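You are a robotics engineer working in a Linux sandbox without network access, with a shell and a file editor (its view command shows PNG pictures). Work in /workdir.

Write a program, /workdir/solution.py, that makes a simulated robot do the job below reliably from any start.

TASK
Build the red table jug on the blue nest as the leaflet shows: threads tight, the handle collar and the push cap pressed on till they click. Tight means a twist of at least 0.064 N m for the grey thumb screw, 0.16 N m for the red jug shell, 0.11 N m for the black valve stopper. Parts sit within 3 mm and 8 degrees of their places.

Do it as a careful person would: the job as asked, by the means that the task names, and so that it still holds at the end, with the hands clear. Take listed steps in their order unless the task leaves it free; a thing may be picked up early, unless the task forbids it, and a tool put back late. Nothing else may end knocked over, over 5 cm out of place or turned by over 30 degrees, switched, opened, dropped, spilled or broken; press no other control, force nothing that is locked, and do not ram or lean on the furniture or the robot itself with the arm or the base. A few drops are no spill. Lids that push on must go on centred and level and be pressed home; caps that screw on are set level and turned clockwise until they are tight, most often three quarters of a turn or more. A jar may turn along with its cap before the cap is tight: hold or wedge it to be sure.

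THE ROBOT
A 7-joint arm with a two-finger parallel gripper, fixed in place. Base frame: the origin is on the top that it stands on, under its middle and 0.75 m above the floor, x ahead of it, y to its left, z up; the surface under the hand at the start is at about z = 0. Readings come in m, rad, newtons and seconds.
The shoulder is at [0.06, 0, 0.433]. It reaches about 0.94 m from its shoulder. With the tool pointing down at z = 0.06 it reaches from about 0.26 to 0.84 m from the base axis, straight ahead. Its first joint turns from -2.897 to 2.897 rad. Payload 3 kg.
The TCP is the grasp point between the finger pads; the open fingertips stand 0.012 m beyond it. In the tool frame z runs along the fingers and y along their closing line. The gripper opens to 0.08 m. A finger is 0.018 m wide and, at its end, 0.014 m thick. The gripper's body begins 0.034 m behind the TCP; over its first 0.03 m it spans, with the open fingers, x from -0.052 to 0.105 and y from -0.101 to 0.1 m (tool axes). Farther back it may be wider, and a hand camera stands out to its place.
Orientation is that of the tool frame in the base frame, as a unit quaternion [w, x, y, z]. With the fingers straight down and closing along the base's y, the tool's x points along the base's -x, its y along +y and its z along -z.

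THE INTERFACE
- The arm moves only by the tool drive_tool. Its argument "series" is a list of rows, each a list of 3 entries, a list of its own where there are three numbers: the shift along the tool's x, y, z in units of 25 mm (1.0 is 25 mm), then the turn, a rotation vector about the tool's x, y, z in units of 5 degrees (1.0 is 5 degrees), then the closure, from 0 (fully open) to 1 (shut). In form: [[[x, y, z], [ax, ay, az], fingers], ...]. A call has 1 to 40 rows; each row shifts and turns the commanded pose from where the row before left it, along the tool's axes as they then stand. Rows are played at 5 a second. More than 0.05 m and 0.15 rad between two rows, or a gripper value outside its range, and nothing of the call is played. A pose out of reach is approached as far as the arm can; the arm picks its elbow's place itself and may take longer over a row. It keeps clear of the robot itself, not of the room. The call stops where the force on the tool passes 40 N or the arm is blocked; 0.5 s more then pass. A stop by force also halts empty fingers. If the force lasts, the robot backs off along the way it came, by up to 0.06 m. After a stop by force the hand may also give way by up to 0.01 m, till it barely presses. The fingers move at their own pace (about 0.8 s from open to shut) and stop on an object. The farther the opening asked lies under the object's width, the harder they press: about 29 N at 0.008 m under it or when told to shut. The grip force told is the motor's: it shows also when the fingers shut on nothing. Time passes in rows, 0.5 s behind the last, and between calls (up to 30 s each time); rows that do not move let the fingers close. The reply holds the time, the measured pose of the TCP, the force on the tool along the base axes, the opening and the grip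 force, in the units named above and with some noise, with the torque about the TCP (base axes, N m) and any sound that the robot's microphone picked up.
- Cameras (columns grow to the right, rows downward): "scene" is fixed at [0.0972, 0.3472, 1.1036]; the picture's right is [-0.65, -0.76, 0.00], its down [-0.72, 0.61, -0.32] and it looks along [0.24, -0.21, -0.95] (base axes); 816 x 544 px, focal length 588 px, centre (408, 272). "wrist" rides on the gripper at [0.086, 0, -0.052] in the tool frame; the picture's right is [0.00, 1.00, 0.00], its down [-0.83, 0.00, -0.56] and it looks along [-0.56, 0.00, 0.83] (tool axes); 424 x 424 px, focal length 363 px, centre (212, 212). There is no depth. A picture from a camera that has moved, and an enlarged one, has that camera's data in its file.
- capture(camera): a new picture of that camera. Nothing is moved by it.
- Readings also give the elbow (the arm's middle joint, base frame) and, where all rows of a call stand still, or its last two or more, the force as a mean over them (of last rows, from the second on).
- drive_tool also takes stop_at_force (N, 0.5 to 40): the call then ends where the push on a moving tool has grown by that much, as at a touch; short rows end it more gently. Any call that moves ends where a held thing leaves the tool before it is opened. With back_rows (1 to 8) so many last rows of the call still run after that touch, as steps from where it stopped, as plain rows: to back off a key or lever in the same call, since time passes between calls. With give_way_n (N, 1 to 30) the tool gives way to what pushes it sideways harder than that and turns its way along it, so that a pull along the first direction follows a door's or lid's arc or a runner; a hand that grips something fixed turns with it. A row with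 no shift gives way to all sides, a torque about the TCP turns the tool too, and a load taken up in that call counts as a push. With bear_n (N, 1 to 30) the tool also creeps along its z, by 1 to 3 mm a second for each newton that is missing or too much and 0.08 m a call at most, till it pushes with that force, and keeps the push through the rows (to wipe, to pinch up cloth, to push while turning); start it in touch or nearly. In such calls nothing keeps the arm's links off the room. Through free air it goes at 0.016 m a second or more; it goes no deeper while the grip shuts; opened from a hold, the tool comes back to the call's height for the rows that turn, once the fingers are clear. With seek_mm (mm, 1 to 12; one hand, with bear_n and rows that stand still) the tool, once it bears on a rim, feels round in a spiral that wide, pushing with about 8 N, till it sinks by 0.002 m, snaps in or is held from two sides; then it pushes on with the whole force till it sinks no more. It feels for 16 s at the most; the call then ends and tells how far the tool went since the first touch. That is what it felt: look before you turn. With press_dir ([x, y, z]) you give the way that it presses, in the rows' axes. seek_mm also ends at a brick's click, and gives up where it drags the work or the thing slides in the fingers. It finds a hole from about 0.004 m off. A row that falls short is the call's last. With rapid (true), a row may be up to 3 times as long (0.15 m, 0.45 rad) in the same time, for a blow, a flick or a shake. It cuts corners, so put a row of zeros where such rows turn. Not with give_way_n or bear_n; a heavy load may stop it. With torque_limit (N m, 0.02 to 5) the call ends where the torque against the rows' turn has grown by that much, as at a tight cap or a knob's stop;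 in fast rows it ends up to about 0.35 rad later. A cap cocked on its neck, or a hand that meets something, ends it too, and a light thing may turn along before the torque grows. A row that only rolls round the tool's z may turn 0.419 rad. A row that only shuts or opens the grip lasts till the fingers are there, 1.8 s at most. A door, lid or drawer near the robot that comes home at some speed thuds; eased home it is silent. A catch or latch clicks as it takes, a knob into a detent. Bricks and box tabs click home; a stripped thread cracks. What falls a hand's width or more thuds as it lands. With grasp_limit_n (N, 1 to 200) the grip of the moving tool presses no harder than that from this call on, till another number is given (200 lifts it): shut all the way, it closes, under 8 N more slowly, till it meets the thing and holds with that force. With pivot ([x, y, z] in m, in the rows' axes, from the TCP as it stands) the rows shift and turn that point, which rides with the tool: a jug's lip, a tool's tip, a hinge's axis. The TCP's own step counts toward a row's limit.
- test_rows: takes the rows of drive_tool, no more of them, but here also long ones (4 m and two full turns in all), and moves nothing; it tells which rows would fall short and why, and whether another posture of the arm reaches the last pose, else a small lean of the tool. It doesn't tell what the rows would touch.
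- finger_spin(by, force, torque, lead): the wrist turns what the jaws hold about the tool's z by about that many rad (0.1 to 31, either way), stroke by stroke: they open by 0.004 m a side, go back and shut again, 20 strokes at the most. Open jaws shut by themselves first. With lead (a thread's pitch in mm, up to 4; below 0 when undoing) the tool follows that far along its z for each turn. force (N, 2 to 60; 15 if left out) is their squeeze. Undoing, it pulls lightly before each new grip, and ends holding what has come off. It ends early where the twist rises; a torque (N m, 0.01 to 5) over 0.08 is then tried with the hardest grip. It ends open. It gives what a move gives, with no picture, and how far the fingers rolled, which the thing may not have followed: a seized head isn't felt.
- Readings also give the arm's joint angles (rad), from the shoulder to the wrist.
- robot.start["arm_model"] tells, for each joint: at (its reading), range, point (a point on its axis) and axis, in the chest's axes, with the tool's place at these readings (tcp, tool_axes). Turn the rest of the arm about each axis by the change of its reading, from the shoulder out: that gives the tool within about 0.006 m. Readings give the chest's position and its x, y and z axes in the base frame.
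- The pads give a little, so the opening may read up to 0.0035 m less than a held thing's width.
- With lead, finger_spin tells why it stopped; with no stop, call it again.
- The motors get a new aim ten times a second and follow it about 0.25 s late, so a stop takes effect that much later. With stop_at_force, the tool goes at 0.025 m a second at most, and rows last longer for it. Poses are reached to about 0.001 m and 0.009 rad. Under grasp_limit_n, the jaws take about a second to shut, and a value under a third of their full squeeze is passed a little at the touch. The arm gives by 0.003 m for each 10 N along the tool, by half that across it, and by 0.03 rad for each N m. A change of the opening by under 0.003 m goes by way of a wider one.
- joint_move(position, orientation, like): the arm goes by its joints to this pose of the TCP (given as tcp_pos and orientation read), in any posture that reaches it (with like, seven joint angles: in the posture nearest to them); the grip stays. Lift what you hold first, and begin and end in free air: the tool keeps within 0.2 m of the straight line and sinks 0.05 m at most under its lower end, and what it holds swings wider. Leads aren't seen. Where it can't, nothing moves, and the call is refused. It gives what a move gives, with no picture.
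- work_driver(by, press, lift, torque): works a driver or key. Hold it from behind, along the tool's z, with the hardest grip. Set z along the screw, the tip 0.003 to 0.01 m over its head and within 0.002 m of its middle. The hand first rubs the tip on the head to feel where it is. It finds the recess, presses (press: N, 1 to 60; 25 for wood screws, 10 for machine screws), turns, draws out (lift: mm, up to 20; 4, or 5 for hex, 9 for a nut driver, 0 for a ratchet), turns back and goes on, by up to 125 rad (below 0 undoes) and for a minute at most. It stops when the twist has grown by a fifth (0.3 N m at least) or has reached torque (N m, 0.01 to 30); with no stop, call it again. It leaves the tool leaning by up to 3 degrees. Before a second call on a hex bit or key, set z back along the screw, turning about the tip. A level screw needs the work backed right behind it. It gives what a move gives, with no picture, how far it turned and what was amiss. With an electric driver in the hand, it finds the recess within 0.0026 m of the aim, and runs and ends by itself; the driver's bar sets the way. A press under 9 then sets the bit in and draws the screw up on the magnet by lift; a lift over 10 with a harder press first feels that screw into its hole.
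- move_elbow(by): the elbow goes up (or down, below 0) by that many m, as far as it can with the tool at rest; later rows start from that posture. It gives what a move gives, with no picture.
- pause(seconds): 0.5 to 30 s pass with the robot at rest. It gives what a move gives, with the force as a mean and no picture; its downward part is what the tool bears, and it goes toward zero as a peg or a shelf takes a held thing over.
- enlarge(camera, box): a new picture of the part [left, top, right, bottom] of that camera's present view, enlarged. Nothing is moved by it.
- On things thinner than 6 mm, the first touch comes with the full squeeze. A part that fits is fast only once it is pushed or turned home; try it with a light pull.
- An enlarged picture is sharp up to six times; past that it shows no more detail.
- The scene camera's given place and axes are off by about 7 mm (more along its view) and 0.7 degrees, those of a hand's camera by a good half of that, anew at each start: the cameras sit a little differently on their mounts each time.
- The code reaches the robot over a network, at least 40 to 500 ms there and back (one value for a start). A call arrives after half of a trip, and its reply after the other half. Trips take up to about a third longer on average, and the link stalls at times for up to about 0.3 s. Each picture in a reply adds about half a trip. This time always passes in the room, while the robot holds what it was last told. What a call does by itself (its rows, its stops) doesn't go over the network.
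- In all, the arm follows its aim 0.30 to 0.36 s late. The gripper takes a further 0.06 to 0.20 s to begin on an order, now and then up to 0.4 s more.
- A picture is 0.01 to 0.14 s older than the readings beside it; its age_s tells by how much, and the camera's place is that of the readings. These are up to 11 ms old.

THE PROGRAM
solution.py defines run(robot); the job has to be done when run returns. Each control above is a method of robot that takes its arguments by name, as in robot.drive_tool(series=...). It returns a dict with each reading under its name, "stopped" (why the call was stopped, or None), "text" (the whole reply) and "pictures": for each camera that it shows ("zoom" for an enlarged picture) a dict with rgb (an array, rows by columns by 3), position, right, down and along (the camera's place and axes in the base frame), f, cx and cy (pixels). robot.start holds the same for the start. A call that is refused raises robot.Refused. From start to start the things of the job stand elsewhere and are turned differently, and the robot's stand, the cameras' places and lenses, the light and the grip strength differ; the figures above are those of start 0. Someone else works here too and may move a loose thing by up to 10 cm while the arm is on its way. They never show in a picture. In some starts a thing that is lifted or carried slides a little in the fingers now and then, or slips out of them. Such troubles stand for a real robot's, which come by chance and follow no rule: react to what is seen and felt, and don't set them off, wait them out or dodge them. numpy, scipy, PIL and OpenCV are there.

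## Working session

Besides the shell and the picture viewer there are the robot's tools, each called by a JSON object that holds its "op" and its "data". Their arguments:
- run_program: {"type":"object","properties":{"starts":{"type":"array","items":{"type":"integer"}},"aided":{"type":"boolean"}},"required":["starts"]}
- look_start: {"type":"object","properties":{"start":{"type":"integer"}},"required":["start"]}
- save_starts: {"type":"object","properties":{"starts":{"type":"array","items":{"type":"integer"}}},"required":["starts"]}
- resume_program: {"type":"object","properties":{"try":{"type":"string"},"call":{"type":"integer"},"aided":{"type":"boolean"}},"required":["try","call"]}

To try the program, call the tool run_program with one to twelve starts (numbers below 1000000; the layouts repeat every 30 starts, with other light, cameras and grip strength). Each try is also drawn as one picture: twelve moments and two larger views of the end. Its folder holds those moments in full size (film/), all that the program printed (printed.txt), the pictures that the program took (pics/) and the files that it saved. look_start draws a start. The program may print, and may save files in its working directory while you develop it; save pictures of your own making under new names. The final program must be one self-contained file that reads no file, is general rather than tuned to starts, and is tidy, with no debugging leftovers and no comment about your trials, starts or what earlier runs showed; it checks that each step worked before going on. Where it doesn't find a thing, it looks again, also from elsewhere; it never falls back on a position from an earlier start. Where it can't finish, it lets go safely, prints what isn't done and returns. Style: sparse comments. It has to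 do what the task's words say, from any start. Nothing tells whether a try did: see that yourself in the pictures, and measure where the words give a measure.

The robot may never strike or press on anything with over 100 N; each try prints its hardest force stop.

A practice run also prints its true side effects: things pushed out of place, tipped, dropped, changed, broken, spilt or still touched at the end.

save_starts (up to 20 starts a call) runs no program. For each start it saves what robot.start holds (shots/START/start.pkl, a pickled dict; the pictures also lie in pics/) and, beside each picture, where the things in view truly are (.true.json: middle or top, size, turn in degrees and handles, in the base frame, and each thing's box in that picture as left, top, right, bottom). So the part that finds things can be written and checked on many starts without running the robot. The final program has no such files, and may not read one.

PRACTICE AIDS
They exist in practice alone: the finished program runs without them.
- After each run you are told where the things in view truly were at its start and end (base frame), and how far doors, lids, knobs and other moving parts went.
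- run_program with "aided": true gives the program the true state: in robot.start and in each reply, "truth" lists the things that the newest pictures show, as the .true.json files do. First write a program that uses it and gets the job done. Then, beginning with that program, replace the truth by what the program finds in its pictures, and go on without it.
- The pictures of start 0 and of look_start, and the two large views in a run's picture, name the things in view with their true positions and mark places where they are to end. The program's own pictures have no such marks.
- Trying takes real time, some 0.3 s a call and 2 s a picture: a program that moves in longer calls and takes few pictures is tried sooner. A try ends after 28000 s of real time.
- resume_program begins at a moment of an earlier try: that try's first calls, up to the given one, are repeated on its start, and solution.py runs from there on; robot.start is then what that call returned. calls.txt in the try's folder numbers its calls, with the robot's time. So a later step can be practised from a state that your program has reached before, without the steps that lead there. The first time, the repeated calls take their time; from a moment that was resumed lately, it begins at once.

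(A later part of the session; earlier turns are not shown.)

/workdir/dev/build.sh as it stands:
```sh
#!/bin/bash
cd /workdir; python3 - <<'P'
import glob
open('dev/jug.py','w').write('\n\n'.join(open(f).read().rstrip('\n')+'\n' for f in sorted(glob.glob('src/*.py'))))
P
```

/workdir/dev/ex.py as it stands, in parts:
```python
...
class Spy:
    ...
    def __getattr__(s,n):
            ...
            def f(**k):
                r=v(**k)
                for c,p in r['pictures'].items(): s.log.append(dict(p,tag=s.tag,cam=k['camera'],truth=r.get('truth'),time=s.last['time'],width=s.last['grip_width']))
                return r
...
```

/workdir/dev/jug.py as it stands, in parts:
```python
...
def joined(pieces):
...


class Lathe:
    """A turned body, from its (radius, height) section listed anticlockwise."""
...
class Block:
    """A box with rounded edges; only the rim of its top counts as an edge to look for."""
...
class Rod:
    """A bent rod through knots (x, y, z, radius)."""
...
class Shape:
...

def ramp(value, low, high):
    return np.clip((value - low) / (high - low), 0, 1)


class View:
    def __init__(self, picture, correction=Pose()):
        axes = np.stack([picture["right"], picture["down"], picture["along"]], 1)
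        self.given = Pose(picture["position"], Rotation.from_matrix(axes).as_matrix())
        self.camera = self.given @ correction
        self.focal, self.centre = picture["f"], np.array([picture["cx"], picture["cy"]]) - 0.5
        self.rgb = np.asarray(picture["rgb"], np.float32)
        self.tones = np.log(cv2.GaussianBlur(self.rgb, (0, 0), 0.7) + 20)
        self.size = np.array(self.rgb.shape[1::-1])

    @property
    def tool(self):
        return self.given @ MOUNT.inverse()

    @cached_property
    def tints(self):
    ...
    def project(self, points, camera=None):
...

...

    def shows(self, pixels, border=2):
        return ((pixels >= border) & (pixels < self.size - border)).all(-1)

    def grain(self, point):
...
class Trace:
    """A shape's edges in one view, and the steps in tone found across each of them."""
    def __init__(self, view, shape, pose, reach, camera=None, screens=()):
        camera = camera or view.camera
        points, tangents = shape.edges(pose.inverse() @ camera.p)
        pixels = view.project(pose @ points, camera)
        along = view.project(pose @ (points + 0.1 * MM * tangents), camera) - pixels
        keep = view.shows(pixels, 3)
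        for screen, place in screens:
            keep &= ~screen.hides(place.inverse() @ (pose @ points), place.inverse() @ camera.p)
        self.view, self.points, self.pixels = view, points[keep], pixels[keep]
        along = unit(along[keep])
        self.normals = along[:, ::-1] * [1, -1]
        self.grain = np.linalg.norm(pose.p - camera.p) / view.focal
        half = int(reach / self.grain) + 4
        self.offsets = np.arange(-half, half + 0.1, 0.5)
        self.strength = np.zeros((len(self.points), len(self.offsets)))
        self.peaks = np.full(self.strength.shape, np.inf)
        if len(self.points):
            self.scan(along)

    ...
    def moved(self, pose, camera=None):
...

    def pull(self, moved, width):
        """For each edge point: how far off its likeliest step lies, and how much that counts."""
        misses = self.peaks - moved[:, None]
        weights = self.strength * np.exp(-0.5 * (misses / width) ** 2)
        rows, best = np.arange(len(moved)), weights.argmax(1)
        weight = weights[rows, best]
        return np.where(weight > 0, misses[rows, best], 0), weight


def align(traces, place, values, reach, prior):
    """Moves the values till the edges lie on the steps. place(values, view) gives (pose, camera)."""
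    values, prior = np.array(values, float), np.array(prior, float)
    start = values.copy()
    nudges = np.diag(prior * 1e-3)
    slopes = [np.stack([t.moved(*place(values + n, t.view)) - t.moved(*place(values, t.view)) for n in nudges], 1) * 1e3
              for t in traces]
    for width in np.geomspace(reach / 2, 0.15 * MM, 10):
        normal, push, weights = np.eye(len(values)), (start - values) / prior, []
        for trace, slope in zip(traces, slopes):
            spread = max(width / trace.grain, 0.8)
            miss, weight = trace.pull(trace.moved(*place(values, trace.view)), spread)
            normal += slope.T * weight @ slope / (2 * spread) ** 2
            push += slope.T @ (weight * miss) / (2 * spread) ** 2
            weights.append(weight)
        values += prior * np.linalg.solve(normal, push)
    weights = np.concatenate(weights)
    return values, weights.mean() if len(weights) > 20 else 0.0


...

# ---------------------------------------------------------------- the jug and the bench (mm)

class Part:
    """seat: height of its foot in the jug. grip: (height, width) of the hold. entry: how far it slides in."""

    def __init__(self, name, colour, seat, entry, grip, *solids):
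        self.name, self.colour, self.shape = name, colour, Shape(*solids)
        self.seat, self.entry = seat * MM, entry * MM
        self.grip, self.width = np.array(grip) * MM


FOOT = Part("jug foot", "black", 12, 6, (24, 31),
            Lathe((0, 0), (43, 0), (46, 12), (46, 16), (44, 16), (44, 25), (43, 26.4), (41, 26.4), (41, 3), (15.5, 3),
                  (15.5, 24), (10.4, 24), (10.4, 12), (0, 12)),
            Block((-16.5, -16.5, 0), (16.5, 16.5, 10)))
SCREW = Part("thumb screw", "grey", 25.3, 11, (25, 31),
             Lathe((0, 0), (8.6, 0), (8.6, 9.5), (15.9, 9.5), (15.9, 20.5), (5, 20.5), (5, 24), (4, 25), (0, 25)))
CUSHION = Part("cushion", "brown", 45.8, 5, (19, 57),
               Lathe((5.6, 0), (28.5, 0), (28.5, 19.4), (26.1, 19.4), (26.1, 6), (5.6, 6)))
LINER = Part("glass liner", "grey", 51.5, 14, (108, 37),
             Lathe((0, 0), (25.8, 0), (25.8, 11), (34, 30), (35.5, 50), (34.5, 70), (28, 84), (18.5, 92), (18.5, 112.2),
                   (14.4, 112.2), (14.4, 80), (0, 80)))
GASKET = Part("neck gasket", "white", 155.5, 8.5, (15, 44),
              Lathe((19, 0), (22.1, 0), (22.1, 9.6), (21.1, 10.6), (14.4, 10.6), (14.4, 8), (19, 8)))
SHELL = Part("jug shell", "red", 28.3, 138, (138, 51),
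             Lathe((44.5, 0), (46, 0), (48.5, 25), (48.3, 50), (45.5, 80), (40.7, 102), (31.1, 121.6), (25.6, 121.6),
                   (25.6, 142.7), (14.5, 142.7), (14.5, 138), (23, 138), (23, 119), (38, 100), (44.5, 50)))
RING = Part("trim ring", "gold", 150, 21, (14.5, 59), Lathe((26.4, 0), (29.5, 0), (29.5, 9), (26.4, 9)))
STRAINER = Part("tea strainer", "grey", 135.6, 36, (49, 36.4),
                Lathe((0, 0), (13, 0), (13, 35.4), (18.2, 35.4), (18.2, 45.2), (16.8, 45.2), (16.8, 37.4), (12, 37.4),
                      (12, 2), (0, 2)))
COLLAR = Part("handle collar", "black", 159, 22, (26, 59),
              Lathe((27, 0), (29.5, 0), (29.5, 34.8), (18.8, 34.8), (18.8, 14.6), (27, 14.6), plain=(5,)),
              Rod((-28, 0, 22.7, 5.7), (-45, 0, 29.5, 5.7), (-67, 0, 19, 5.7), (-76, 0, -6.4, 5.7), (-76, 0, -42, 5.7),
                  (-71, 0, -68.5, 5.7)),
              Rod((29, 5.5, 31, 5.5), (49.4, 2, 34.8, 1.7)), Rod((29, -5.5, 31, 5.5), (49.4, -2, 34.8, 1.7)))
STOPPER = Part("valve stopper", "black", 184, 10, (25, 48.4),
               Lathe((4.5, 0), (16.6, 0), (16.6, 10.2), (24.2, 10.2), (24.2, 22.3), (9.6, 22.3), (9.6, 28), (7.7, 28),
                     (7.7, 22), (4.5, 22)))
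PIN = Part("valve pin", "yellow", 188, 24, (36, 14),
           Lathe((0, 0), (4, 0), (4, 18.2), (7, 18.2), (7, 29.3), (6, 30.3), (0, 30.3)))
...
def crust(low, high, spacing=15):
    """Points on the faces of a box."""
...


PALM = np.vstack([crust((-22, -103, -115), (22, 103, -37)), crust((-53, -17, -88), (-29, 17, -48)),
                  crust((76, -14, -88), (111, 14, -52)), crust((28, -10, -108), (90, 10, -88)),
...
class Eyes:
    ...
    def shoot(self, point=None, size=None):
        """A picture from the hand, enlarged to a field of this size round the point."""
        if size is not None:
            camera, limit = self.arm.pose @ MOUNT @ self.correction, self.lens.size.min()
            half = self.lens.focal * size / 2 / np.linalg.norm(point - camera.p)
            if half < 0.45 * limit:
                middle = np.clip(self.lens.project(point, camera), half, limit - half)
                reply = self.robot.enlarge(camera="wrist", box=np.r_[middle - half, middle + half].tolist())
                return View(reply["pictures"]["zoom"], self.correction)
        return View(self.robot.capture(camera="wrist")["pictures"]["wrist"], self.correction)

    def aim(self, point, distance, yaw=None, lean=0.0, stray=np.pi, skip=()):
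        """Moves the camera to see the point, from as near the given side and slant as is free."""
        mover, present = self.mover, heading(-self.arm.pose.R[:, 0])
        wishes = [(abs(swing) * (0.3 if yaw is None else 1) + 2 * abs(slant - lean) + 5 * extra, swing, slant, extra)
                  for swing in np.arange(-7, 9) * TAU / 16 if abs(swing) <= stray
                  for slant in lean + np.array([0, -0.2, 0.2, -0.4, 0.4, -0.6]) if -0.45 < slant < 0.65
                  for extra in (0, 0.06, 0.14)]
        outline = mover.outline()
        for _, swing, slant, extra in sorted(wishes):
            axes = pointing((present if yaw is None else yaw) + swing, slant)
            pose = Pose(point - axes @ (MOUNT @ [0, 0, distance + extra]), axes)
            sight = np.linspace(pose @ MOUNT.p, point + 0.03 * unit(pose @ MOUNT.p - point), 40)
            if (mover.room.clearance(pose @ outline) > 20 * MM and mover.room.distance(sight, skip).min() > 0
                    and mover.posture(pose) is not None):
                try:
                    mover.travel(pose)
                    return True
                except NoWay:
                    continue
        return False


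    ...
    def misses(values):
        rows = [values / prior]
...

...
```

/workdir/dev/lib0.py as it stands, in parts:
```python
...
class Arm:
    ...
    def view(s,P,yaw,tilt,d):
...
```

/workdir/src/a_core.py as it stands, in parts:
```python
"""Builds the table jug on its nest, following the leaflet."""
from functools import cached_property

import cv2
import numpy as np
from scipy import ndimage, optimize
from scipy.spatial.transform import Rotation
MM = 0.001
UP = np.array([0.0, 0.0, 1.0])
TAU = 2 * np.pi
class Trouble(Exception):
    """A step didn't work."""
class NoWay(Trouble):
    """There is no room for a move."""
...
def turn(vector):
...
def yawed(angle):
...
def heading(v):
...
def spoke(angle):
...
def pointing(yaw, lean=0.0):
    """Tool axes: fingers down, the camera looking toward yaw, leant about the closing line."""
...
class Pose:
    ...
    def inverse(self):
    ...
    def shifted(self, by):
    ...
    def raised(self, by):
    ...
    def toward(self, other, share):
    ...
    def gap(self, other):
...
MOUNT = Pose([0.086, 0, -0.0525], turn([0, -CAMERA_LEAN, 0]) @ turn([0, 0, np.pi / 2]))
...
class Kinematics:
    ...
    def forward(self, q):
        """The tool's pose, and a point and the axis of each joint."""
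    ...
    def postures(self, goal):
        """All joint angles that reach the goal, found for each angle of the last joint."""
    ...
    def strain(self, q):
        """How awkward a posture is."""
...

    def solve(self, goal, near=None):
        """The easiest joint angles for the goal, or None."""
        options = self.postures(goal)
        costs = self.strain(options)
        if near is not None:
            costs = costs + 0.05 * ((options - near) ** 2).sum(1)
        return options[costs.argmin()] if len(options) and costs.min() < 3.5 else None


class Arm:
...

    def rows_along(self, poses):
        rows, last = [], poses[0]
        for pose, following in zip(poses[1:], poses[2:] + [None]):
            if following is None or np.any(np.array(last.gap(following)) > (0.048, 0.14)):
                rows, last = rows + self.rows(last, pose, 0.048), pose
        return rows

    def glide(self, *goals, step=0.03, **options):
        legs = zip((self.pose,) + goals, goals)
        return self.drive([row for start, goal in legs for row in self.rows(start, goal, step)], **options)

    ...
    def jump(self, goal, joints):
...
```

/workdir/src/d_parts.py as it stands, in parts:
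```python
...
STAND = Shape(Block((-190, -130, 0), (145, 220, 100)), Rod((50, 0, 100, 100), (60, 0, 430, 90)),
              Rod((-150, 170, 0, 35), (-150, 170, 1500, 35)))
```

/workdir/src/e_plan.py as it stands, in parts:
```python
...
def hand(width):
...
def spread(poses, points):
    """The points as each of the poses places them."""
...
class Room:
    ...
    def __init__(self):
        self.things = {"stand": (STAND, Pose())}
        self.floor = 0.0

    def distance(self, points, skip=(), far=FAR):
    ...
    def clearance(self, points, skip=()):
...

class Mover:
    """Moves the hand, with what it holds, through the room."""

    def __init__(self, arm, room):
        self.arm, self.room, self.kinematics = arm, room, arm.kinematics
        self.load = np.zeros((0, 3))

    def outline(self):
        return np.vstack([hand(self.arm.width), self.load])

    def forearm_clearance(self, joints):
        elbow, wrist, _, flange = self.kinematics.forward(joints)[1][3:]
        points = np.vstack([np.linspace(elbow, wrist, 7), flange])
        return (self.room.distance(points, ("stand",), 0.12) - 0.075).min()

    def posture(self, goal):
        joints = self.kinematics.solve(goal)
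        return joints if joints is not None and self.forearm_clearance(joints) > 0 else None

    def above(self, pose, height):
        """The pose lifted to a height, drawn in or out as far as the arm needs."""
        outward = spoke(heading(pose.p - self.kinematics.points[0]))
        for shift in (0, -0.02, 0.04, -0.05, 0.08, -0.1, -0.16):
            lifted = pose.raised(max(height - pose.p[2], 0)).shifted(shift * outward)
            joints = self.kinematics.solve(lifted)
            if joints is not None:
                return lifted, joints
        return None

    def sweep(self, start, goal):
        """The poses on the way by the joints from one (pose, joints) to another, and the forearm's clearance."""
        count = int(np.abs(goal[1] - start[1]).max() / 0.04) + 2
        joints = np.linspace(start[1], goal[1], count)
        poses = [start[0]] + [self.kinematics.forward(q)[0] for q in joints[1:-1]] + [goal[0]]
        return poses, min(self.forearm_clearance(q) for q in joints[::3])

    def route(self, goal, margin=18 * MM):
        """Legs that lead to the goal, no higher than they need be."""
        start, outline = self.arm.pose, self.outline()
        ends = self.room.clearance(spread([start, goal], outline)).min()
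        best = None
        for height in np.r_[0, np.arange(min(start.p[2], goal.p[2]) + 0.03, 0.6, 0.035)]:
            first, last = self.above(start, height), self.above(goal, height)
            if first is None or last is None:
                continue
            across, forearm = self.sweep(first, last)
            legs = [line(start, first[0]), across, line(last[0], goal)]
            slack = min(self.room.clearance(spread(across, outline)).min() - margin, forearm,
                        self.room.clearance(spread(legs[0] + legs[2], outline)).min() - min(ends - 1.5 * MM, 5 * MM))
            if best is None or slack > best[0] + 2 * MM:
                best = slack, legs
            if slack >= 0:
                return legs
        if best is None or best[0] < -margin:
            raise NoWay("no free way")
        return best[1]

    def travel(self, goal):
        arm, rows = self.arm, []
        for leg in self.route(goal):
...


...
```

```bash
cd /workdir; python3 - <<'E'
s=open('src/a_core.py').read()
s=s.replace('''    def solve(self, goal, near=None):
        """The easiest joint angles for the goal, or None."""
        options = self.postures(goal)
        costs = self.strain(options)
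        if near is not None:
            costs = costs + 0.05 * ((options - near) ** 2).sum(1)
        return options[costs.argmin()] if len(options) and costs.min() < 3.5 else None
''','''    def solve(self, goal, near=0.0, pull=0.0):
        """The easiest joint angles for the goal, drawn toward those given, or None."""
        options = self.postures(goal)
        options = options[self.strain(options) < 3]
        if len(options):
            return options[np.argmin(self.strain(options) + pull * ((options - near) ** 2).sum(1))]
''')
a=s.index('    def rows_along'); b=s.index('    def glide')
s=s[:a]+s[b:]
open('src/a_core.py','w').write(s)

s=open('src/e_plan.py').read()
a=s.index('class Mover:')
s=s[:a]+'''class Mover:
    """Moves the hand, with what it holds, through the room."""

    def __init__(self, arm, room):
        self.arm, self.room, self.kinematics = arm, room, arm.kinematics
        self.load = np.zeros((0, 3))

    def outline(self):
        return np.vstack([hand(self.arm.width), self.load])

    def forearm_clearance(self, joints):
        elbow, wrist, _, flange = self.kinematics.forward(joints)[1][3:]
        points = np.vstack([np.linspace(elbow, wrist, 7), flange])
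        return min(self.room.distance(points, ("column",), 0.12).min(), points[:, 2].min()) - 0.075

    def posture(self, goal):
        joints = self.kinematics.solve(goal, self.arm.joints, 0.02)
        return joints if joints is not None and self.forearm_clearance(joints) > 0 else None

    def above(self, pose, joints, height):
        """The pose lifted to a height, drawn in or out as far as the arm needs, and its joint angles."""
        if height <= pose.p[2]:
            return pose, joints
        outward = spoke(heading(pose.p - self.kinematics.shoulder))
        for shift in (0, -0.02, 0.04, -0.05, 0.08, -0.1, -0.16):
            lifted = pose.raised(height - pose.p[2]).shifted(shift * outward)
            found = self.kinematics.solve(lifted, joints, 3)
            if found is not None and np.abs(found - joints).max() < 1.3:
                return lifted, found
        return None

    def sweep(self, start, goal):
        """Poses and joint angles on the way by the joints."""
        joints = np.linspace(start, goal, int((np.abs(goal - start) * [1, 1, 1, 1, 0.5, 0.5, 0.3]).max() / 0.03) + 2)
        return [self.kinematics.forward(q)[0] for q in joints], joints

    def route(self, goal, joints, margin):
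        """The ends of the swing that leads to the goal, no higher than it need be."""
        start, outline = self.arm.pose, self.outline()
        ends = self.room.clearance(spread([start, goal], outline)).min()
        best = -0.6 * margin, None
        for height in np.r_[0, np.arange(min(start.p[2], goal.p[2]) + 0.025, 0.62, 0.03)]:
            first, last = self.above(start, self.arm.joints, height), self.above(goal, joints, height)
            if first is None or last is None:
                continue
            poses, angles = self.sweep(first[1], last[1])
            slack = self.room.clearance(spread(poses, outline)).min() - margin
            if slack > best[0]:
                straight = spread(line(start, first[0]) + line(last[0], goal), outline)
                slack = min(slack, *(self.forearm_clearance(q) for q in angles[::3]),
                            self.room.clearance(straight).min() - min(ends - 1.5 * MM, 5 * MM))
            if slack > best[0] + MM:
                best = slack, (first, last)
            if slack >= 0:
                break
        if best[1] is None:
            raise NoWay("no free way")
        return best[1]

    def swing(self, goal, joints):
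        """Goes by the joints, in pieces that each stay near their chord."""
        poses, angles = self.sweep(self.arm.joints, joints)
        points, first = np.array([pose.p for pose in poses]), 0
        poses[-1] = goal
        while first < len(poses) - 1:
            last = len(poses) - 1
            while last > first + 1:
                piece = points[first:last + 1]
                stray = np.linalg.norm(piece - np.linspace(piece[0], piece[-1], len(piece)), axis=1).max()
                if stray < 0.14 and piece[:, 2].min() > min(piece[0, 2], piece[-1, 2]) - 0.03:
                    break
                last = (first + 2 * last) // 3
            try:
                self.arm.jump(poses[last], angles[last])
            except self.arm.robot.Refused:
                self.arm.glide(*poses[first + 1:last + 1], step=0.045)
            self.check()
            first = last

    def check(self):
        if self.arm.reply["stopped"]:
            raise Trouble("stopped on the way: " + self.arm.reply["stopped"])

    def slide(self, goal, step=0.04):
        if max(self.arm.pose.gap(goal)) > MM:
            self.arm.glide(goal, step=step)
            self.check()

    def travel(self, goal, joints=None, margin=16 * MM):
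        joints = self.posture(goal) if joints is None else joints
        if joints is None:
            raise NoWay("out of reach")
        first, last = self.route(goal, joints, margin)
        self.slide(first[0])
        self.swing(*last)
        self.slide(goal)
        if self.arm.pose.gap(goal)[0] > 8 * MM:
            raise NoWay("the arm fell short")


def line(start, goal):
    return [start.toward(goal, share) for share in np.linspace(0, 1, int(start.gap(goal)[0] / 0.012) + 2)]
'''
s=s.replace('''self.things = {"stand": (STAND, Pose())}''','''self.things = {"stand": (STAND, Pose()), "column": (COLUMN, Pose())}''')
open('src/e_plan.py','w').write(s)

s=open('src/d_parts.py').read()
s=s[:s.index('STAND = ')]+'''STAND = Shape(Block((-190, -130, 0), (145, 220, 100)), Rod((-150, 170, 0, 35), (-150, 170, 1500, 35)))
COLUMN = Shape(Rod((50, 0, 100, 100), (60, 0, 430, 90)))
'''
open('src/d_parts.py','w').write(s)
s=open('dev/ex.py').read()
s=s.replace("width=s.last['grip_width'])","width=s.last['grip_width'],tcp=s.last['tcp_pos'],quat=s.last['orientation'],q=s.last['joint angles'])")
open('dev/ex.py','w').write(s)
E
dev/build.sh; python3 dev/mont.py runs/017_start0 : 5 380 2>&1 | tail -1; ls runs/01[678]*; python3 - <<'E'
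import pickle
for r in ('006_start0','007_start0','008_start4','009_start0','016_start0','017_start0','018_start0'):
    L=pickle.load(open(f'/workdir/runs/{r}/log.pkl','rb')); print(r,[(i,l['tag']) for i,l in enumerate(L)])
E
```

```text
runs/016_start0:
calls.txt
film
film.png
log.pkl
pics
printed.txt
solution.py

runs/017_start0:
calls.txt
film
film.png
log.pkl
pics
printed.txt
solution.py

runs/018_start0:
calls.txt
film
film.png
log.pkl
pics
printed.txt
solution.py
006_start0 [(0, 'black handle collar'), (1, 'black handle collar'), (2, 'steel tea strainer'), (3, 'steel tea strainer'), (4, 'red push cap'), (5, 'red push cap'), (6, 'black valve stopper'), (7, 'black valve stopper'), (8, 'yellow valve pin'), (9, 'yellow valve pin'), (10, 'white neck gasket'), (11, 'white neck gasket'), (12, 'gold trim ring'), (13, 'gold trim ring'), (14, 'black jug foot'), (15, 'black jug foot'), (16, 'grey thumb screw'), (17, 'grey thumb screw'), (18, 'brown rubber cushion'), (19, 'brown rubber cushion'), (20, 'wide glass liner'), (21, 'wide glass liner'), (22, 'red jug shell'), (23, 'red jug shell')]
007_start0 [(0, 'nest'), (1, 'nest'), (2, 'nest'), (3, 'nest'), (4, 'nest'), (5, 'nest'), (6, 'boss'), (7, 'foot'), (8, 'foot'), (9, 'foot'), (10, 'hand'), (11, 'hand'), (12, 'held black jug foot'), (13, 'black jug foot'), (14, 'held grey thumb screw'), (15, 'grey thumb screw'), (16, 'held brown rubber cushion'), (17, 'brown rubber cushion'), (18, 'held wide glass liner'), (19, 'wide glass liner'), (20, 'held white neck gasket'), (21, 'white neck gasket'), (22, 'held red jug shell'), (23, 'red jug shell'), (24, 'held black handle collar'), (25, 'black handle collar'), (26, 'held steel tea strainer'), (27, 'steel tea strainer'), (28, 'steel tea strainer'), (29, 'held red push cap'), (30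, 'red push cap'), (31, 'held yellow valve pin'), (32, 'yellow valve pin')]
008_start4 [(0, 'hand0'), (1, 'hand1'), (2, 'hand2'), (3, 'hand3'), (4, 'nest'), (5, 'nest'), (6, 'nest'), (7, 'nest'), (8, 'nest'), (9, 'nest'), (10, 'collar'), (11, 'collar'), (12, 'collar'), (13, 'collar'), (14, 'collar'), (15, 'collar'), (16, 'wide'), (17, 'wide'), (18, 'wide'), (19, 'wide')]
009_start0 [(0, 'foot'), (1, 'foot on'), (2, 'screw'), (3, 'screw on')]
016_start0 [(0, 'screw on'), (1, 'cushion'), (2, 'cushion on'), (3, 'liner'), (4, 'liner on'), (5, 'gasket'), (6, 'gasket on'), (7, 'shell')]
017_start0 [(0, 'cushion'), (1, 'cushion on'), (2, 'liner'), (3, 'liner on'), (4, 'shell on')]
018_start0 [(0, 'ring on'), (1, 'strainer on'), (2, 'collar'), (3, 'collar on')]
```

```bash
cd /workdir; python3 dev/mont.py runs/007_start0 7:33 7 280; cp view/m.png view/m1.png; python3 dev/mont.py runs/006_start0 : 8 245
```

```text
(no output)
```

View /workdir/view/m1.png

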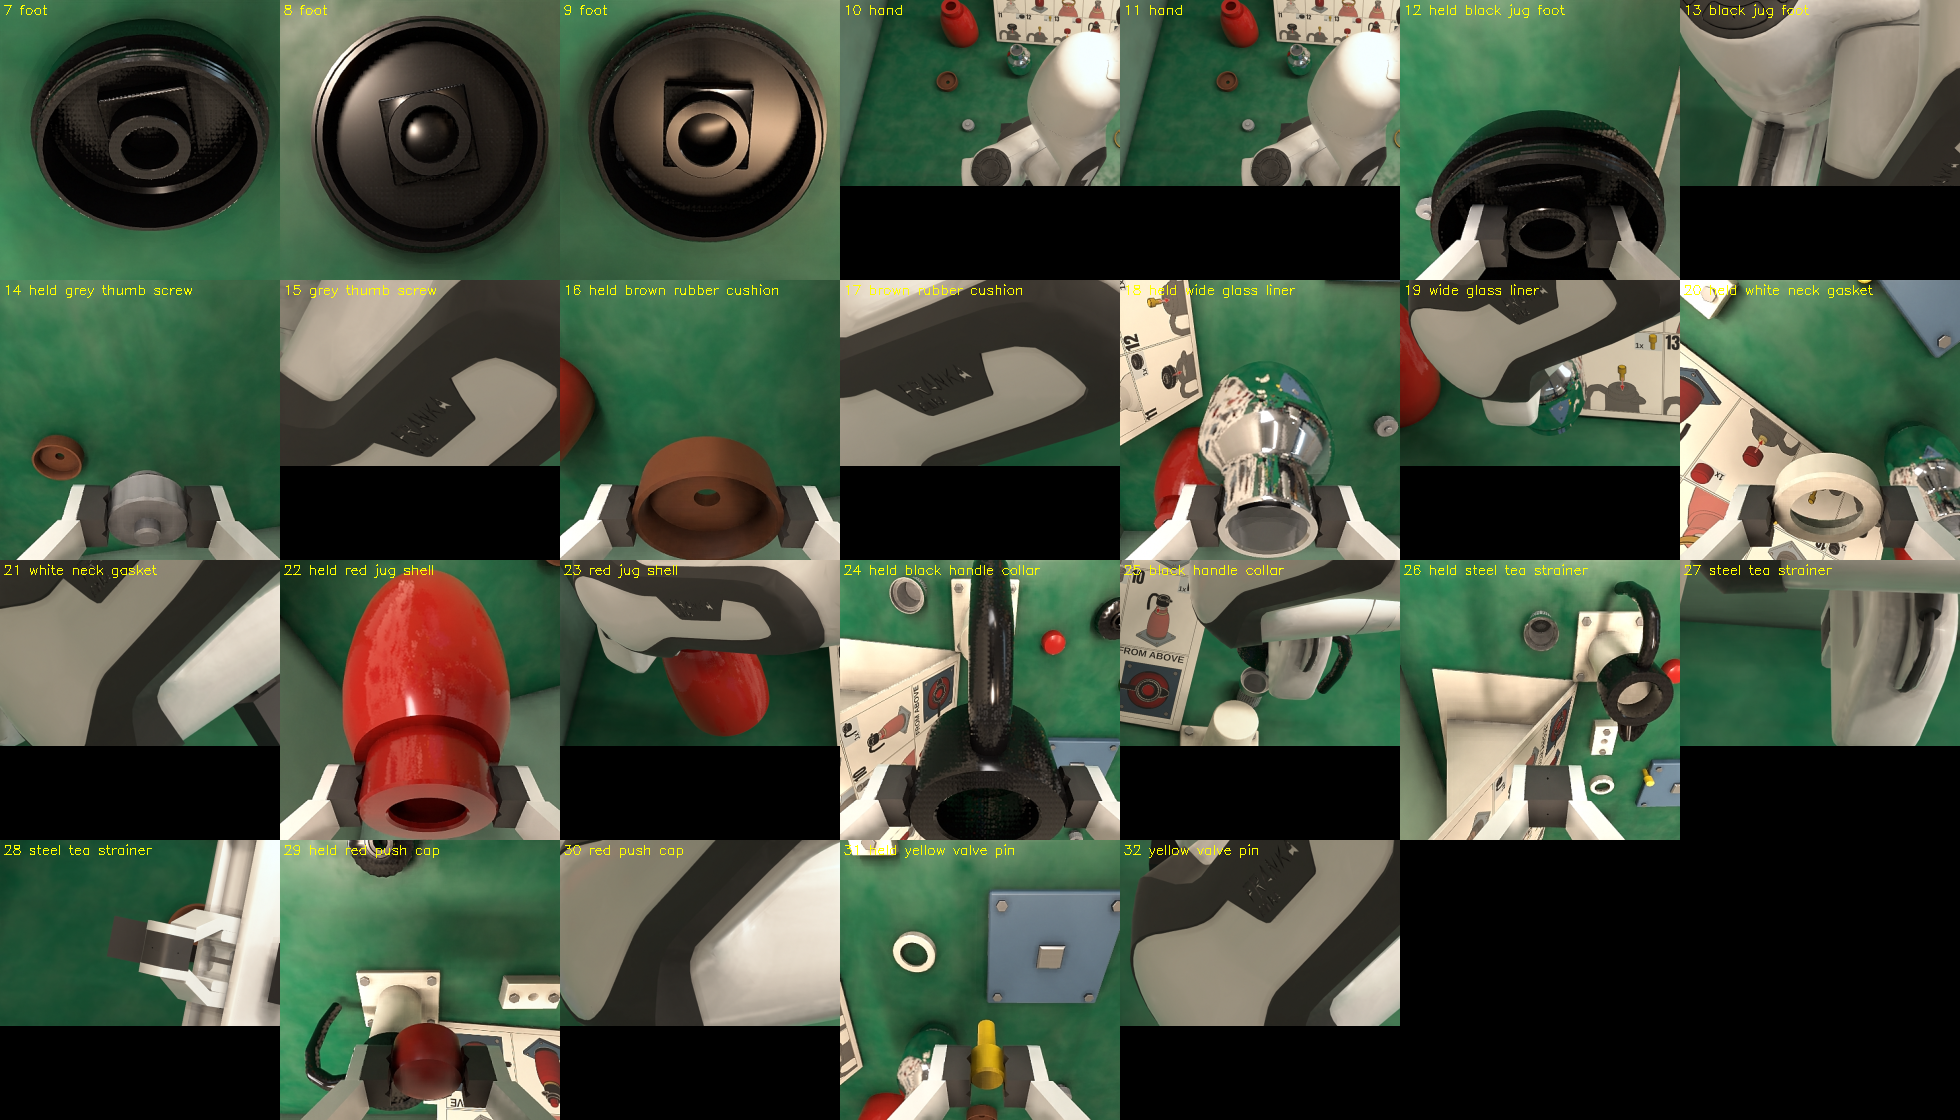

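View /workdir/view/m.png

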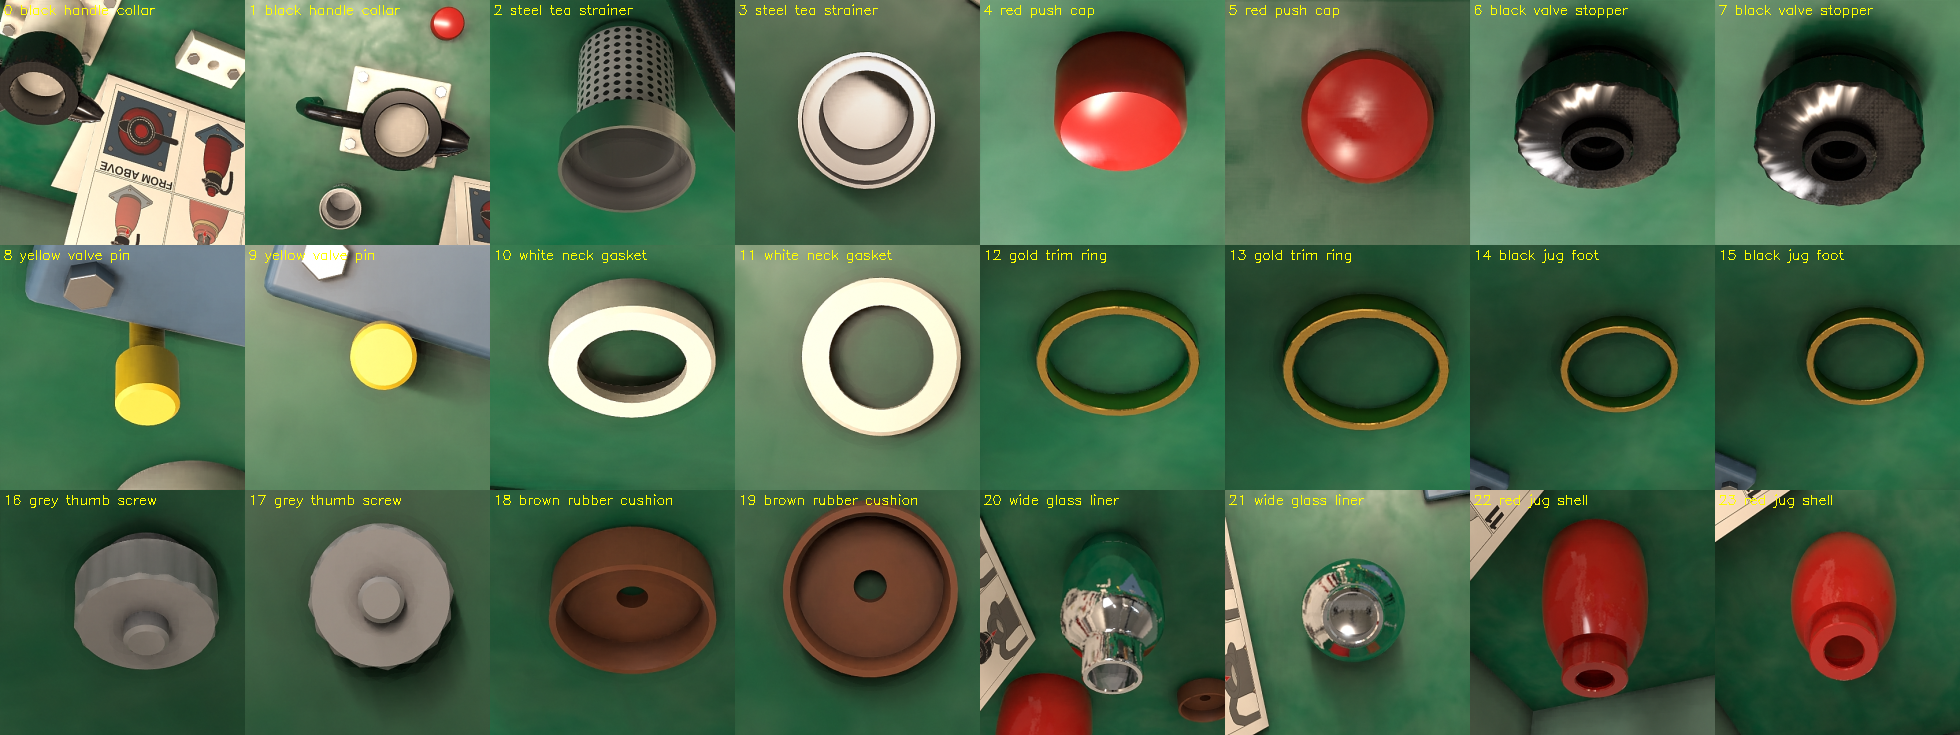

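```bash
cd /workdir; python3 - <<'E'
s=open('src/c_vision.py').read()
s=s.replace('''    def __init__(self, picture, correction=Pose()):
''','''    def __init__(self, picture, correction=Pose(), opening=None):
''').replace('''        self.size = np.array(self.rgb.shape[1::-1])

    @property
    def tool(self):
        return self.given @ MOUNT.inverse()
''','''        self.size = np.array(self.rgb.shape[1::-1])
        self.clear = np.pad(np.ones(self.size[::-1] - 6, np.uint8), 3)
        if opening is not None:
            for side in (-1, 1):
                tip = self.project((FINGERTIP + [0, opening / 2, 0]) * [1, side, 1], MOUNT @ correction)
                cv2.fillConvexPoly(self.clear, cv2.convexHull(np.rint(tip).astype(np.int32)), 0)
''').replace('''    def shows(self, pixels, border=2):
        return ((pixels >= border) & (pixels < self.size - border)).all(-1)
''','''    def shows(self, pixels):
        cells = np.clip(np.rint(pixels), 0, self.size - 1).astype(int)
        return self.clear[cells[..., 1], cells[..., 0]] > 0
''').replace("view.shows(pixels, 3)","view.shows(pixels)")
s=s.replace('''def ramp(''','''FINGERTIP = np.array([(x, y, z) for x in (-11, 11) for y, z in ((-0.5, 13), (16, 13), (34, -25), (-0.5, -25))]) * MM


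def ramp(''',1)
a=s.index('def align(')
s=s[:a]+'''    def support(self, moved, width):
        """How much of a step the edge points land on, for each row of shifts."""
        spread = max(width / self.grain, 0.8)
        near = np.exp(-0.5 * ((self.offsets[:, None] - self.offsets) / spread) ** 2)
        field = np.pad(np.minimum(self.strength @ near, self.strength.max(1, keepdims=True)), ((0, 0), (1, 1)))
        cells = np.clip(np.rint(2 * (moved - self.offsets[0])) + 1, 0, field.shape[1] - 1).astype(int)
        return field[np.arange(len(field)), cells].sum(-1)


def align(traces, place, values, reach, prior, trials=None):
    """Moves the values till the edges lie on the steps. place(values, view) gives (pose, camera)."""
    values, prior = np.array(values, float), np.array(prior, float)
    nudges = np.diag(prior * 1e-3)
    slopes = [np.stack([t.moved(*place(values + n, t.view)) - t.moved(*place(values, t.view)) for n in nudges], 1) * 1e3
              for t in traces]
    if trials is not None:
        supports = sum(trace.support(trials / prior @ slope.T, 0.5 * MM) for trace, slope in zip(traces, slopes))
        values, reach = values + trials[np.argmax(supports)], 1.6 * MM
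    for width in np.geomspace(reach / 2, 0.15 * MM, 10):
        normal, push, weights = np.eye(len(values)), -values / prior, []
        for trace, slope in zip(traces, slopes):
            spread = max(width / trace.grain, 0.8)
            miss, weight = trace.pull(trace.moved(*place(values, trace.view)), spread)
            normal += slope.T * weight @ slope / (2 * spread) ** 2
            push += slope.T @ (weight * miss) / (2 * spread) ** 2
            weights.append(weight)
        values += prior * np.linalg.solve(normal, push)
    weights = np.concatenate(weights)
    return values, weights.mean() if len(weights) > 20 else 0.0


def fit(views, shape, place, prior, reach=2 * MM, screens=(), rounds=2, trials=None):
    """Fits a shape to the views; returns the values and the share of its edges that were found."""
    values = np.zeros(len(prior))
    for _ in range(rounds):
        traces = [Trace(view, shape, place(values, view)[0], reach, place(values, view)[1], screens) for view in views]
        values, score = align(traces, place, values, reach, prior, trials)
        reach, trials = np.clip(reach / 2.5, 0.8 * MM, 1.6 * MM), None
    return values, score


def refit(views, shape, pose, play, frame=None, screens=()):
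    """The pose that fits best within the play: three shifts and three turns, along the frame's axes and about its origin."""
    play = np.maximum(play, 1e-6)
    frame = frame or Pose(pose @ shape.middle)
    local = frame.inverse() @ pose

    def place(values, view):
        return frame @ Pose(values[:3], turn(values[3:])) @ local, view.camera

    reach = np.linalg.norm(play[:3]) + np.linalg.norm(play[3:]) * shape.span
    trials = None
    if reach > 1.5 * MM:
        trials = np.random.default_rng(0).uniform(-1, 1, (4000, 6)) * play * np.linspace(0, 1, 4000)[:, None] ** 0.3
    values, score = fit(views, shape, place, play, min(reach, 25 * MM), screens, 3, trials)
    return place(values, views[0])[0], score
'''
s=s.replace('''        return np.where(weight > 0, misses[rows, best], 0), weight


    def support''','''        return np.where(weight > 0, misses[rows, best], 0), weight

    def support''')
open('src/c_vision.py','w').write(s)

s=open('src/d_parts.py').read()
b=s.index('BOLTS = ')
s='''# ---------------------------------------------------------------- the jug and the bench (mm)

class Part:
    """seat: the height of its foot in the jug. entry: how far it slides in.
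    band: the height and width at which it is pinched, and how far that spot lies beyond the TCP."""

    def __init__(self, name, colour, seat, entry, band, *solids):
        self.name, self.colour, self.shape = name, colour, Shape(*solids)
        self.seat, self.entry = seat * MM, entry * MM
        self.spot, self.width, self.depth = np.array(band) * MM
        self.pinches = [(Pose(UP * self.spot), self.width, self.depth, 0.0)]
        self.top = solids[0].top


FOOT = Part("jug foot", "black", 12, 6, (18, 31, 6),
            Lathe((0, 0), (43, 0), (46, 12), (46, 16), (44, 16), (44, 25), (43, 26.4), (41, 26.4), (41, 3), (15.5, 3),
                  (15.5, 24), (10.4, 24), (10.4, 12), (0, 12)),
            Block((-16.5, -16.5, 0), (16.5, 16.5, 10)))
SCREW = Part("thumb screw", "grey", 25.3, 11, (17, 31, 8),
             Lathe((0, 0), (8.6, 0), (8.6, 9.5), (15.9, 9.5), (15.9, 20.5), (5, 20.5), (5, 24), (4, 25), (0, 25)))
CUSHION = Part("cushion", "brown", 45.8, 5, (12, 57, 5),
               Lathe((5.6, 0), (28.5, 0), (28.5, 19.4), (26.1, 19.4), (26.1, 6), (5.6, 6)))
LINER = Part("glass liner", "steel", 51.5, 14, (104, 37, 3),
             Lathe((0, 0), (25.8, 0), (25.8, 11), (34, 30), (35.5, 50), (34.5, 70), (28, 84), (18.5, 92), (18.5, 112.2),
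                   (14.4, 112.2), (14.4, 80), (0, 80)))
GASKET = Part("neck gasket", "white", 155.5, 8.5, (6, 44, 8.5),
              Lathe((19, 0), (22.1, 0), (22.1, 9.6), (21.1, 10.6), (14.4, 10.6), (14.4, 8), (19, 8)))
SHELL = Part("jug shell", "red", 28.3, 138, (134, 51, 3),
             Lathe((44.5, 0), (46, 0), (48.5, 25), (48.3, 50), (45.5, 80), (40.7, 102), (31.1, 121.6), (25.6, 121.6),
                   (25.6, 142.7), (14.5, 142.7), (14.5, 138), (23, 138), (23, 119), (38, 100), (44.5, 50)))
RING = Part("trim ring", "gold", 150, 21, (5.5, 59, 9), Lathe((26.4, 0), (29.5, 0), (29.5, 9), (26.4, 9)))
STRAINER = Part("tea strainer", "steel", 135.6, 36, (41, 36.4, 8),
                Lathe((0, 0), (13, 0), (13, 35.4), (18.2, 35.4), (18.2, 45.2), (16.8, 45.2), (16.8, 37.4), (12, 37.4),
                      (12, 2), (0, 2)))
HANDLE = Rod((-28, 0, 22.7, 5.7), (-45, 0, 29.5, 5.7), (-67, 0, 19, 5.7), (-76, 0, -6.4, 5.7), (-76, 0, -42, 5.7),
             (-71, 0, -68.5, 5.7))
COLLAR = Part("handle collar", "black", 159, 22, (23, 59, 3),
              Lathe((27, 0), (29.5, 0), (29.5, 34.8), (18.8, 34.8), (18.8, 14.6), (27, 14.6), plain=(5,)), HANDLE,
              Rod((29, 5.5, 31, 5.5), (49.4, 2, 34.8, 1.7)), Rod((29, -5.5, 31, 5.5), (49.4, -2, 34.8, 1.7)))
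STOPPER = Part("valve stopper", "black", 184, 10, (17.5, 48.4, 7),
               Lathe((4.5, 0), (16.6, 0), (16.6, 10.2), (24.2, 10.2), (24.2, 22.3), (9.6, 22.3), (9.6, 28), (7.7, 28),
                     (7.7, 22), (4.5, 22)))
PIN = Part("valve pin", "yellow", 188, 24, (26.5, 14, 8),
           Lathe((0, 0), (4, 0), (4, 18.2), (7, 18.2), (7, 29.3), (6, 30.3), (0, 30.3)))
CAP = Part("push cap", "red", 207, 12, (11, 28.8, 6), Lathe((0, 0), (14.4, 0), (14.4, 16.3), (12.9, 17.8), (0, 17.8)))

# Each part in the leaflet's order, with the part that it is centred on.
STEPS = {FOOT: None, SCREW: FOOT, CUSHION: SCREW, LINER: CUSHION, GASKET: LINER, SHELL: FOOT, RING: SHELL,
         STRAINER: SHELL, COLLAR: SHELL, STOPPER: COLLAR, PIN: STOPPER, CAP: PIN}
TWISTS = {SCREW: 0.064, SHELL: 0.16, STOPPER: 0.11}

COLLAR.pinches += [(Pose(UP * height * MM), COLLAR.width, 0, 0.1) for height in (5, 12)]
COLLAR.pinches += [(Pose((a + b) / 2, turn([0, np.arctan2(*(a - b)[::2]), 0])), 11.4 * MM, 3 * MM, 0.9)
                   for a, b in zip(HANDLE.knots[1:], HANDLE.knots[2:])]

'''+s[b:]
open('src/d_parts.py','w').write(s)

s=open('src/e_plan.py').read()
s=s.replace("crust((-22, -103, -115), (22, 103, -37)),","crust((-22, -103, -50), (22, 103, -37), 11), crust((-22, -103, -115), (22, 103, -60), 22),\n                 ")
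open('src/e_plan.py','w').write(s)

s=open('src/f_eyes.py').read()
s=s.replace('''["zoom"], self.correction)''','''["zoom"], self.correction, self.arm.width)''').replace('''["wrist"], self.correction)''','''["wrist"], self.correction, self.arm.width)''')
s=s.replace('''            if (mover.room.clearance(pose @ outline) > 20 * MM and mover.room.distance(sight, skip).min() > 0
                    and mover.posture(pose) is not None):
                try:''','''            if mover.room.clearance(pose @ outline) > 20 * MM and mover.room.distance(sight, skip).min() > 0:
                try:''')
open('src/f_eyes.py','w').write(s)
E
cat > src/i_grasp.py <<'E'
# ---------------------------------------------------------------- choosing a hold

@dataclass
class Hold:
    """The tool's pose in a part's frame, the spot that is pinched, its width and the room left beside it."""
    tool: Pose
    spot: np.ndarray
    width: float
    gap: float = 6 * MM

    @property
    def opening(self):
        return min(self.width + 2 * self.gap, 0.08)


@cache
def pinch_table(part):
    """Every way to pinch the part: tool axes, TCP, spot, width and cost."""
    turns = np.array([pointing(yaw, lean) for yaw in np.arange(36) * TAU / 36 for lean in np.arange(-16, 16) * TAU / 32])
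    rows = []
    for frame, width, depth, cost in part.pinches:
        for aside, beyond, extra in ((0, depth, 0), (5 * MM, 9 * MM, 0.25), (-5 * MM, 9 * MM, 0.25), (0, 8.9 * MM, 0.15)):
            axes = frame.R @ turns
            rows.append((axes, frame.p - axes @ [aside, 0, beyond], np.tile(frame.p, (len(turns), 1)),
                         np.full(len(turns), width), np.full(len(turns), cost + extra)))
    return joined(rows)


def slant_of(axes):
    return np.arccos(np.clip(-axes[..., 2, 2], -1, 1))


def crowding(clearance):
    """The cost of passing things this closely."""
    return np.interp(clearance, np.array([1.5, 3, 6, 14]) * MM, (1.5, 0.7, 0.3, 0)) if clearance > 1.5 * MM else np.inf


class Planner:
    BACK = 50 * MM

    def __init__(self, mover):
        self.mover, self.room = mover, mover.room
        self.extremes = hand(0.06)[spatial.ConvexHull(hand(0.06)).vertices]

    def picks(self, part, pose, end, steepest, skip=()):
        """Holds that the hand can take, the best first, of those that leave it no more slanted than that at the end."""
        axes, points, spots, widths, costs = pinch_table(part)
        slants, last = slant_of(pose.R @ axes), slant_of(end.R @ axes)
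        lowest = (pose @ points)[:, 2] + ((pose.R @ axes)[:, 2] @ self.extremes.T).min(1)
        costs = costs + 0.6 * slants + 0.8 * last + 1.5 * np.abs((pose.R @ axes)[:, 2, 1])
        costs[(slants > 1.35) | (last > steepest) | (lowest < self.room.floor + MM)] = np.inf
        waiting = []
        for i in np.argsort(costs)[:min(np.isfinite(costs).sum(), 2500)]:
            while waiting and waiting[0][0] <= costs[i]:
                yield heapq.heappop(waiting)[-1]
            tool = Pose(points[i], axes[i])
            for gap, extra in ((6 * MM, 0), (3 * MM, 0.35)):
                hold = Hold(tool, spots[i], widths[i], gap)
                way = spread([tool.backed(share * self.BACK) for share in (0, 0.3, 0.6, 1)], hand(hold.opening))
                if part.shape.distance(way[:3]).min() > 1.6 * MM:
                    cost = costs[i] + extra + crowding(self.room.distance(pose @ way, (part, *skip)).min())
                    if cost < np.inf:
                        heapq.heappush(waiting, (cost, i, gap, hold))
        while waiting:
            yield heapq.heappop(waiting)[-1]

    def reach(self, tool):
        """Joint angles for the pose from which the hand advances to this one."""
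        joints = self.mover.posture(tool)
        backed = joints is not None and self.mover.above(tool.backed(self.BACK), joints, 0, True)
        return backed[1] if backed else None

    def landing(self, part, hold, targets):
        """The best of the targets for a part held so, and the joint angles there; or None."""
        opened, options = hand(hold.width + 7 * MM), []
        for i, target in enumerate(targets):
            tool = target @ hold.tool
            way = spread([tool.raised(2.5 * MM), tool.raised(20 * MM), tool.backed(15 * MM), tool.backed(40 * MM)], opened)
            clearance = self.room.clearance(way, (part,))
            cost = crowding(clearance[0]) + crowding(clearance[1:].min())
            joints = self.mover.posture(tool) if cost < np.inf else None
            if joints is not None:
                cost += self.mover.kinematics.strain(joints) + 0.02 * np.abs(joints - self.mover.arm.joints).sum()
                options.append((cost, i, target, joints))
        return min(options)[2:] if options else None

    def plan(self, part, pose, targets, steepest, skip=()):
        """A hold that serves both to pick the part up and to set it down at one of the targets, or None."""
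        tried = 0
        for hold in self.picks(part, pose, targets[0], steepest, skip):
            if self.reach(pose @ hold.tool) is not None:
                if self.landing(part, hold, targets):
                    return hold
                tried += 1
                if tried > 80:
                    break
        return None


def turned(pose, count):
    """The pose at so many headings."""
    return [Pose(pose.p, yawed(k * TAU / count) @ pose.R) for k in range(count)]
E
python3 - <<'E'
s=open('/workdir/src/a_core.py').read()
s=s.replace("from functools import cached_property\n","import heapq\nfrom dataclasses import dataclass, replace\nfrom functools import cache, cached_property\n").replace("from scipy import ndimage, optimize","from scipy import ndimage, optimize, spatial")
open('/workdir/src/a_core.py','w').write(s)
s=open('/workdir/src/i_grasp.py').read()
s=s.replace('''        backed = joints is not None and self.mover.above(tool.backed(self.BACK), joints, 0, True)
        return backed[1] if backed else None''','''        return None if joints is None else self.mover.onward(tool.backed(self.BACK), joints)''')
open('/workdir/src/i_grasp.py','w').write(s)
s=open('/workdir/src/e_plan.py').read()
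s=s.replace('''    def above(self''','''    def onward(self, goal, joints):
        """Joint angles for the goal in the same kind of posture as those given, or None."""
        found = self.kinematics.solve(goal, joints, 3)
        return found if found is not None and np.abs(found - joints).max() < 1.3 else None

    def above(self''').replace('''            found = self.kinematics.solve(lifted, joints, 3)
            if found is not None and np.abs(found - joints).max() < 1.3:
''','''            found = self.onward(lifted, joints)
            if found is not None:
''')
open('/workdir/src/e_plan.py','w').write(s)
E
dev/build.sh; python3 -c "
import sys; sys.path.insert(0,'dev')
from jug import *
print(len(hand(.05)))"
```

```text
752
```

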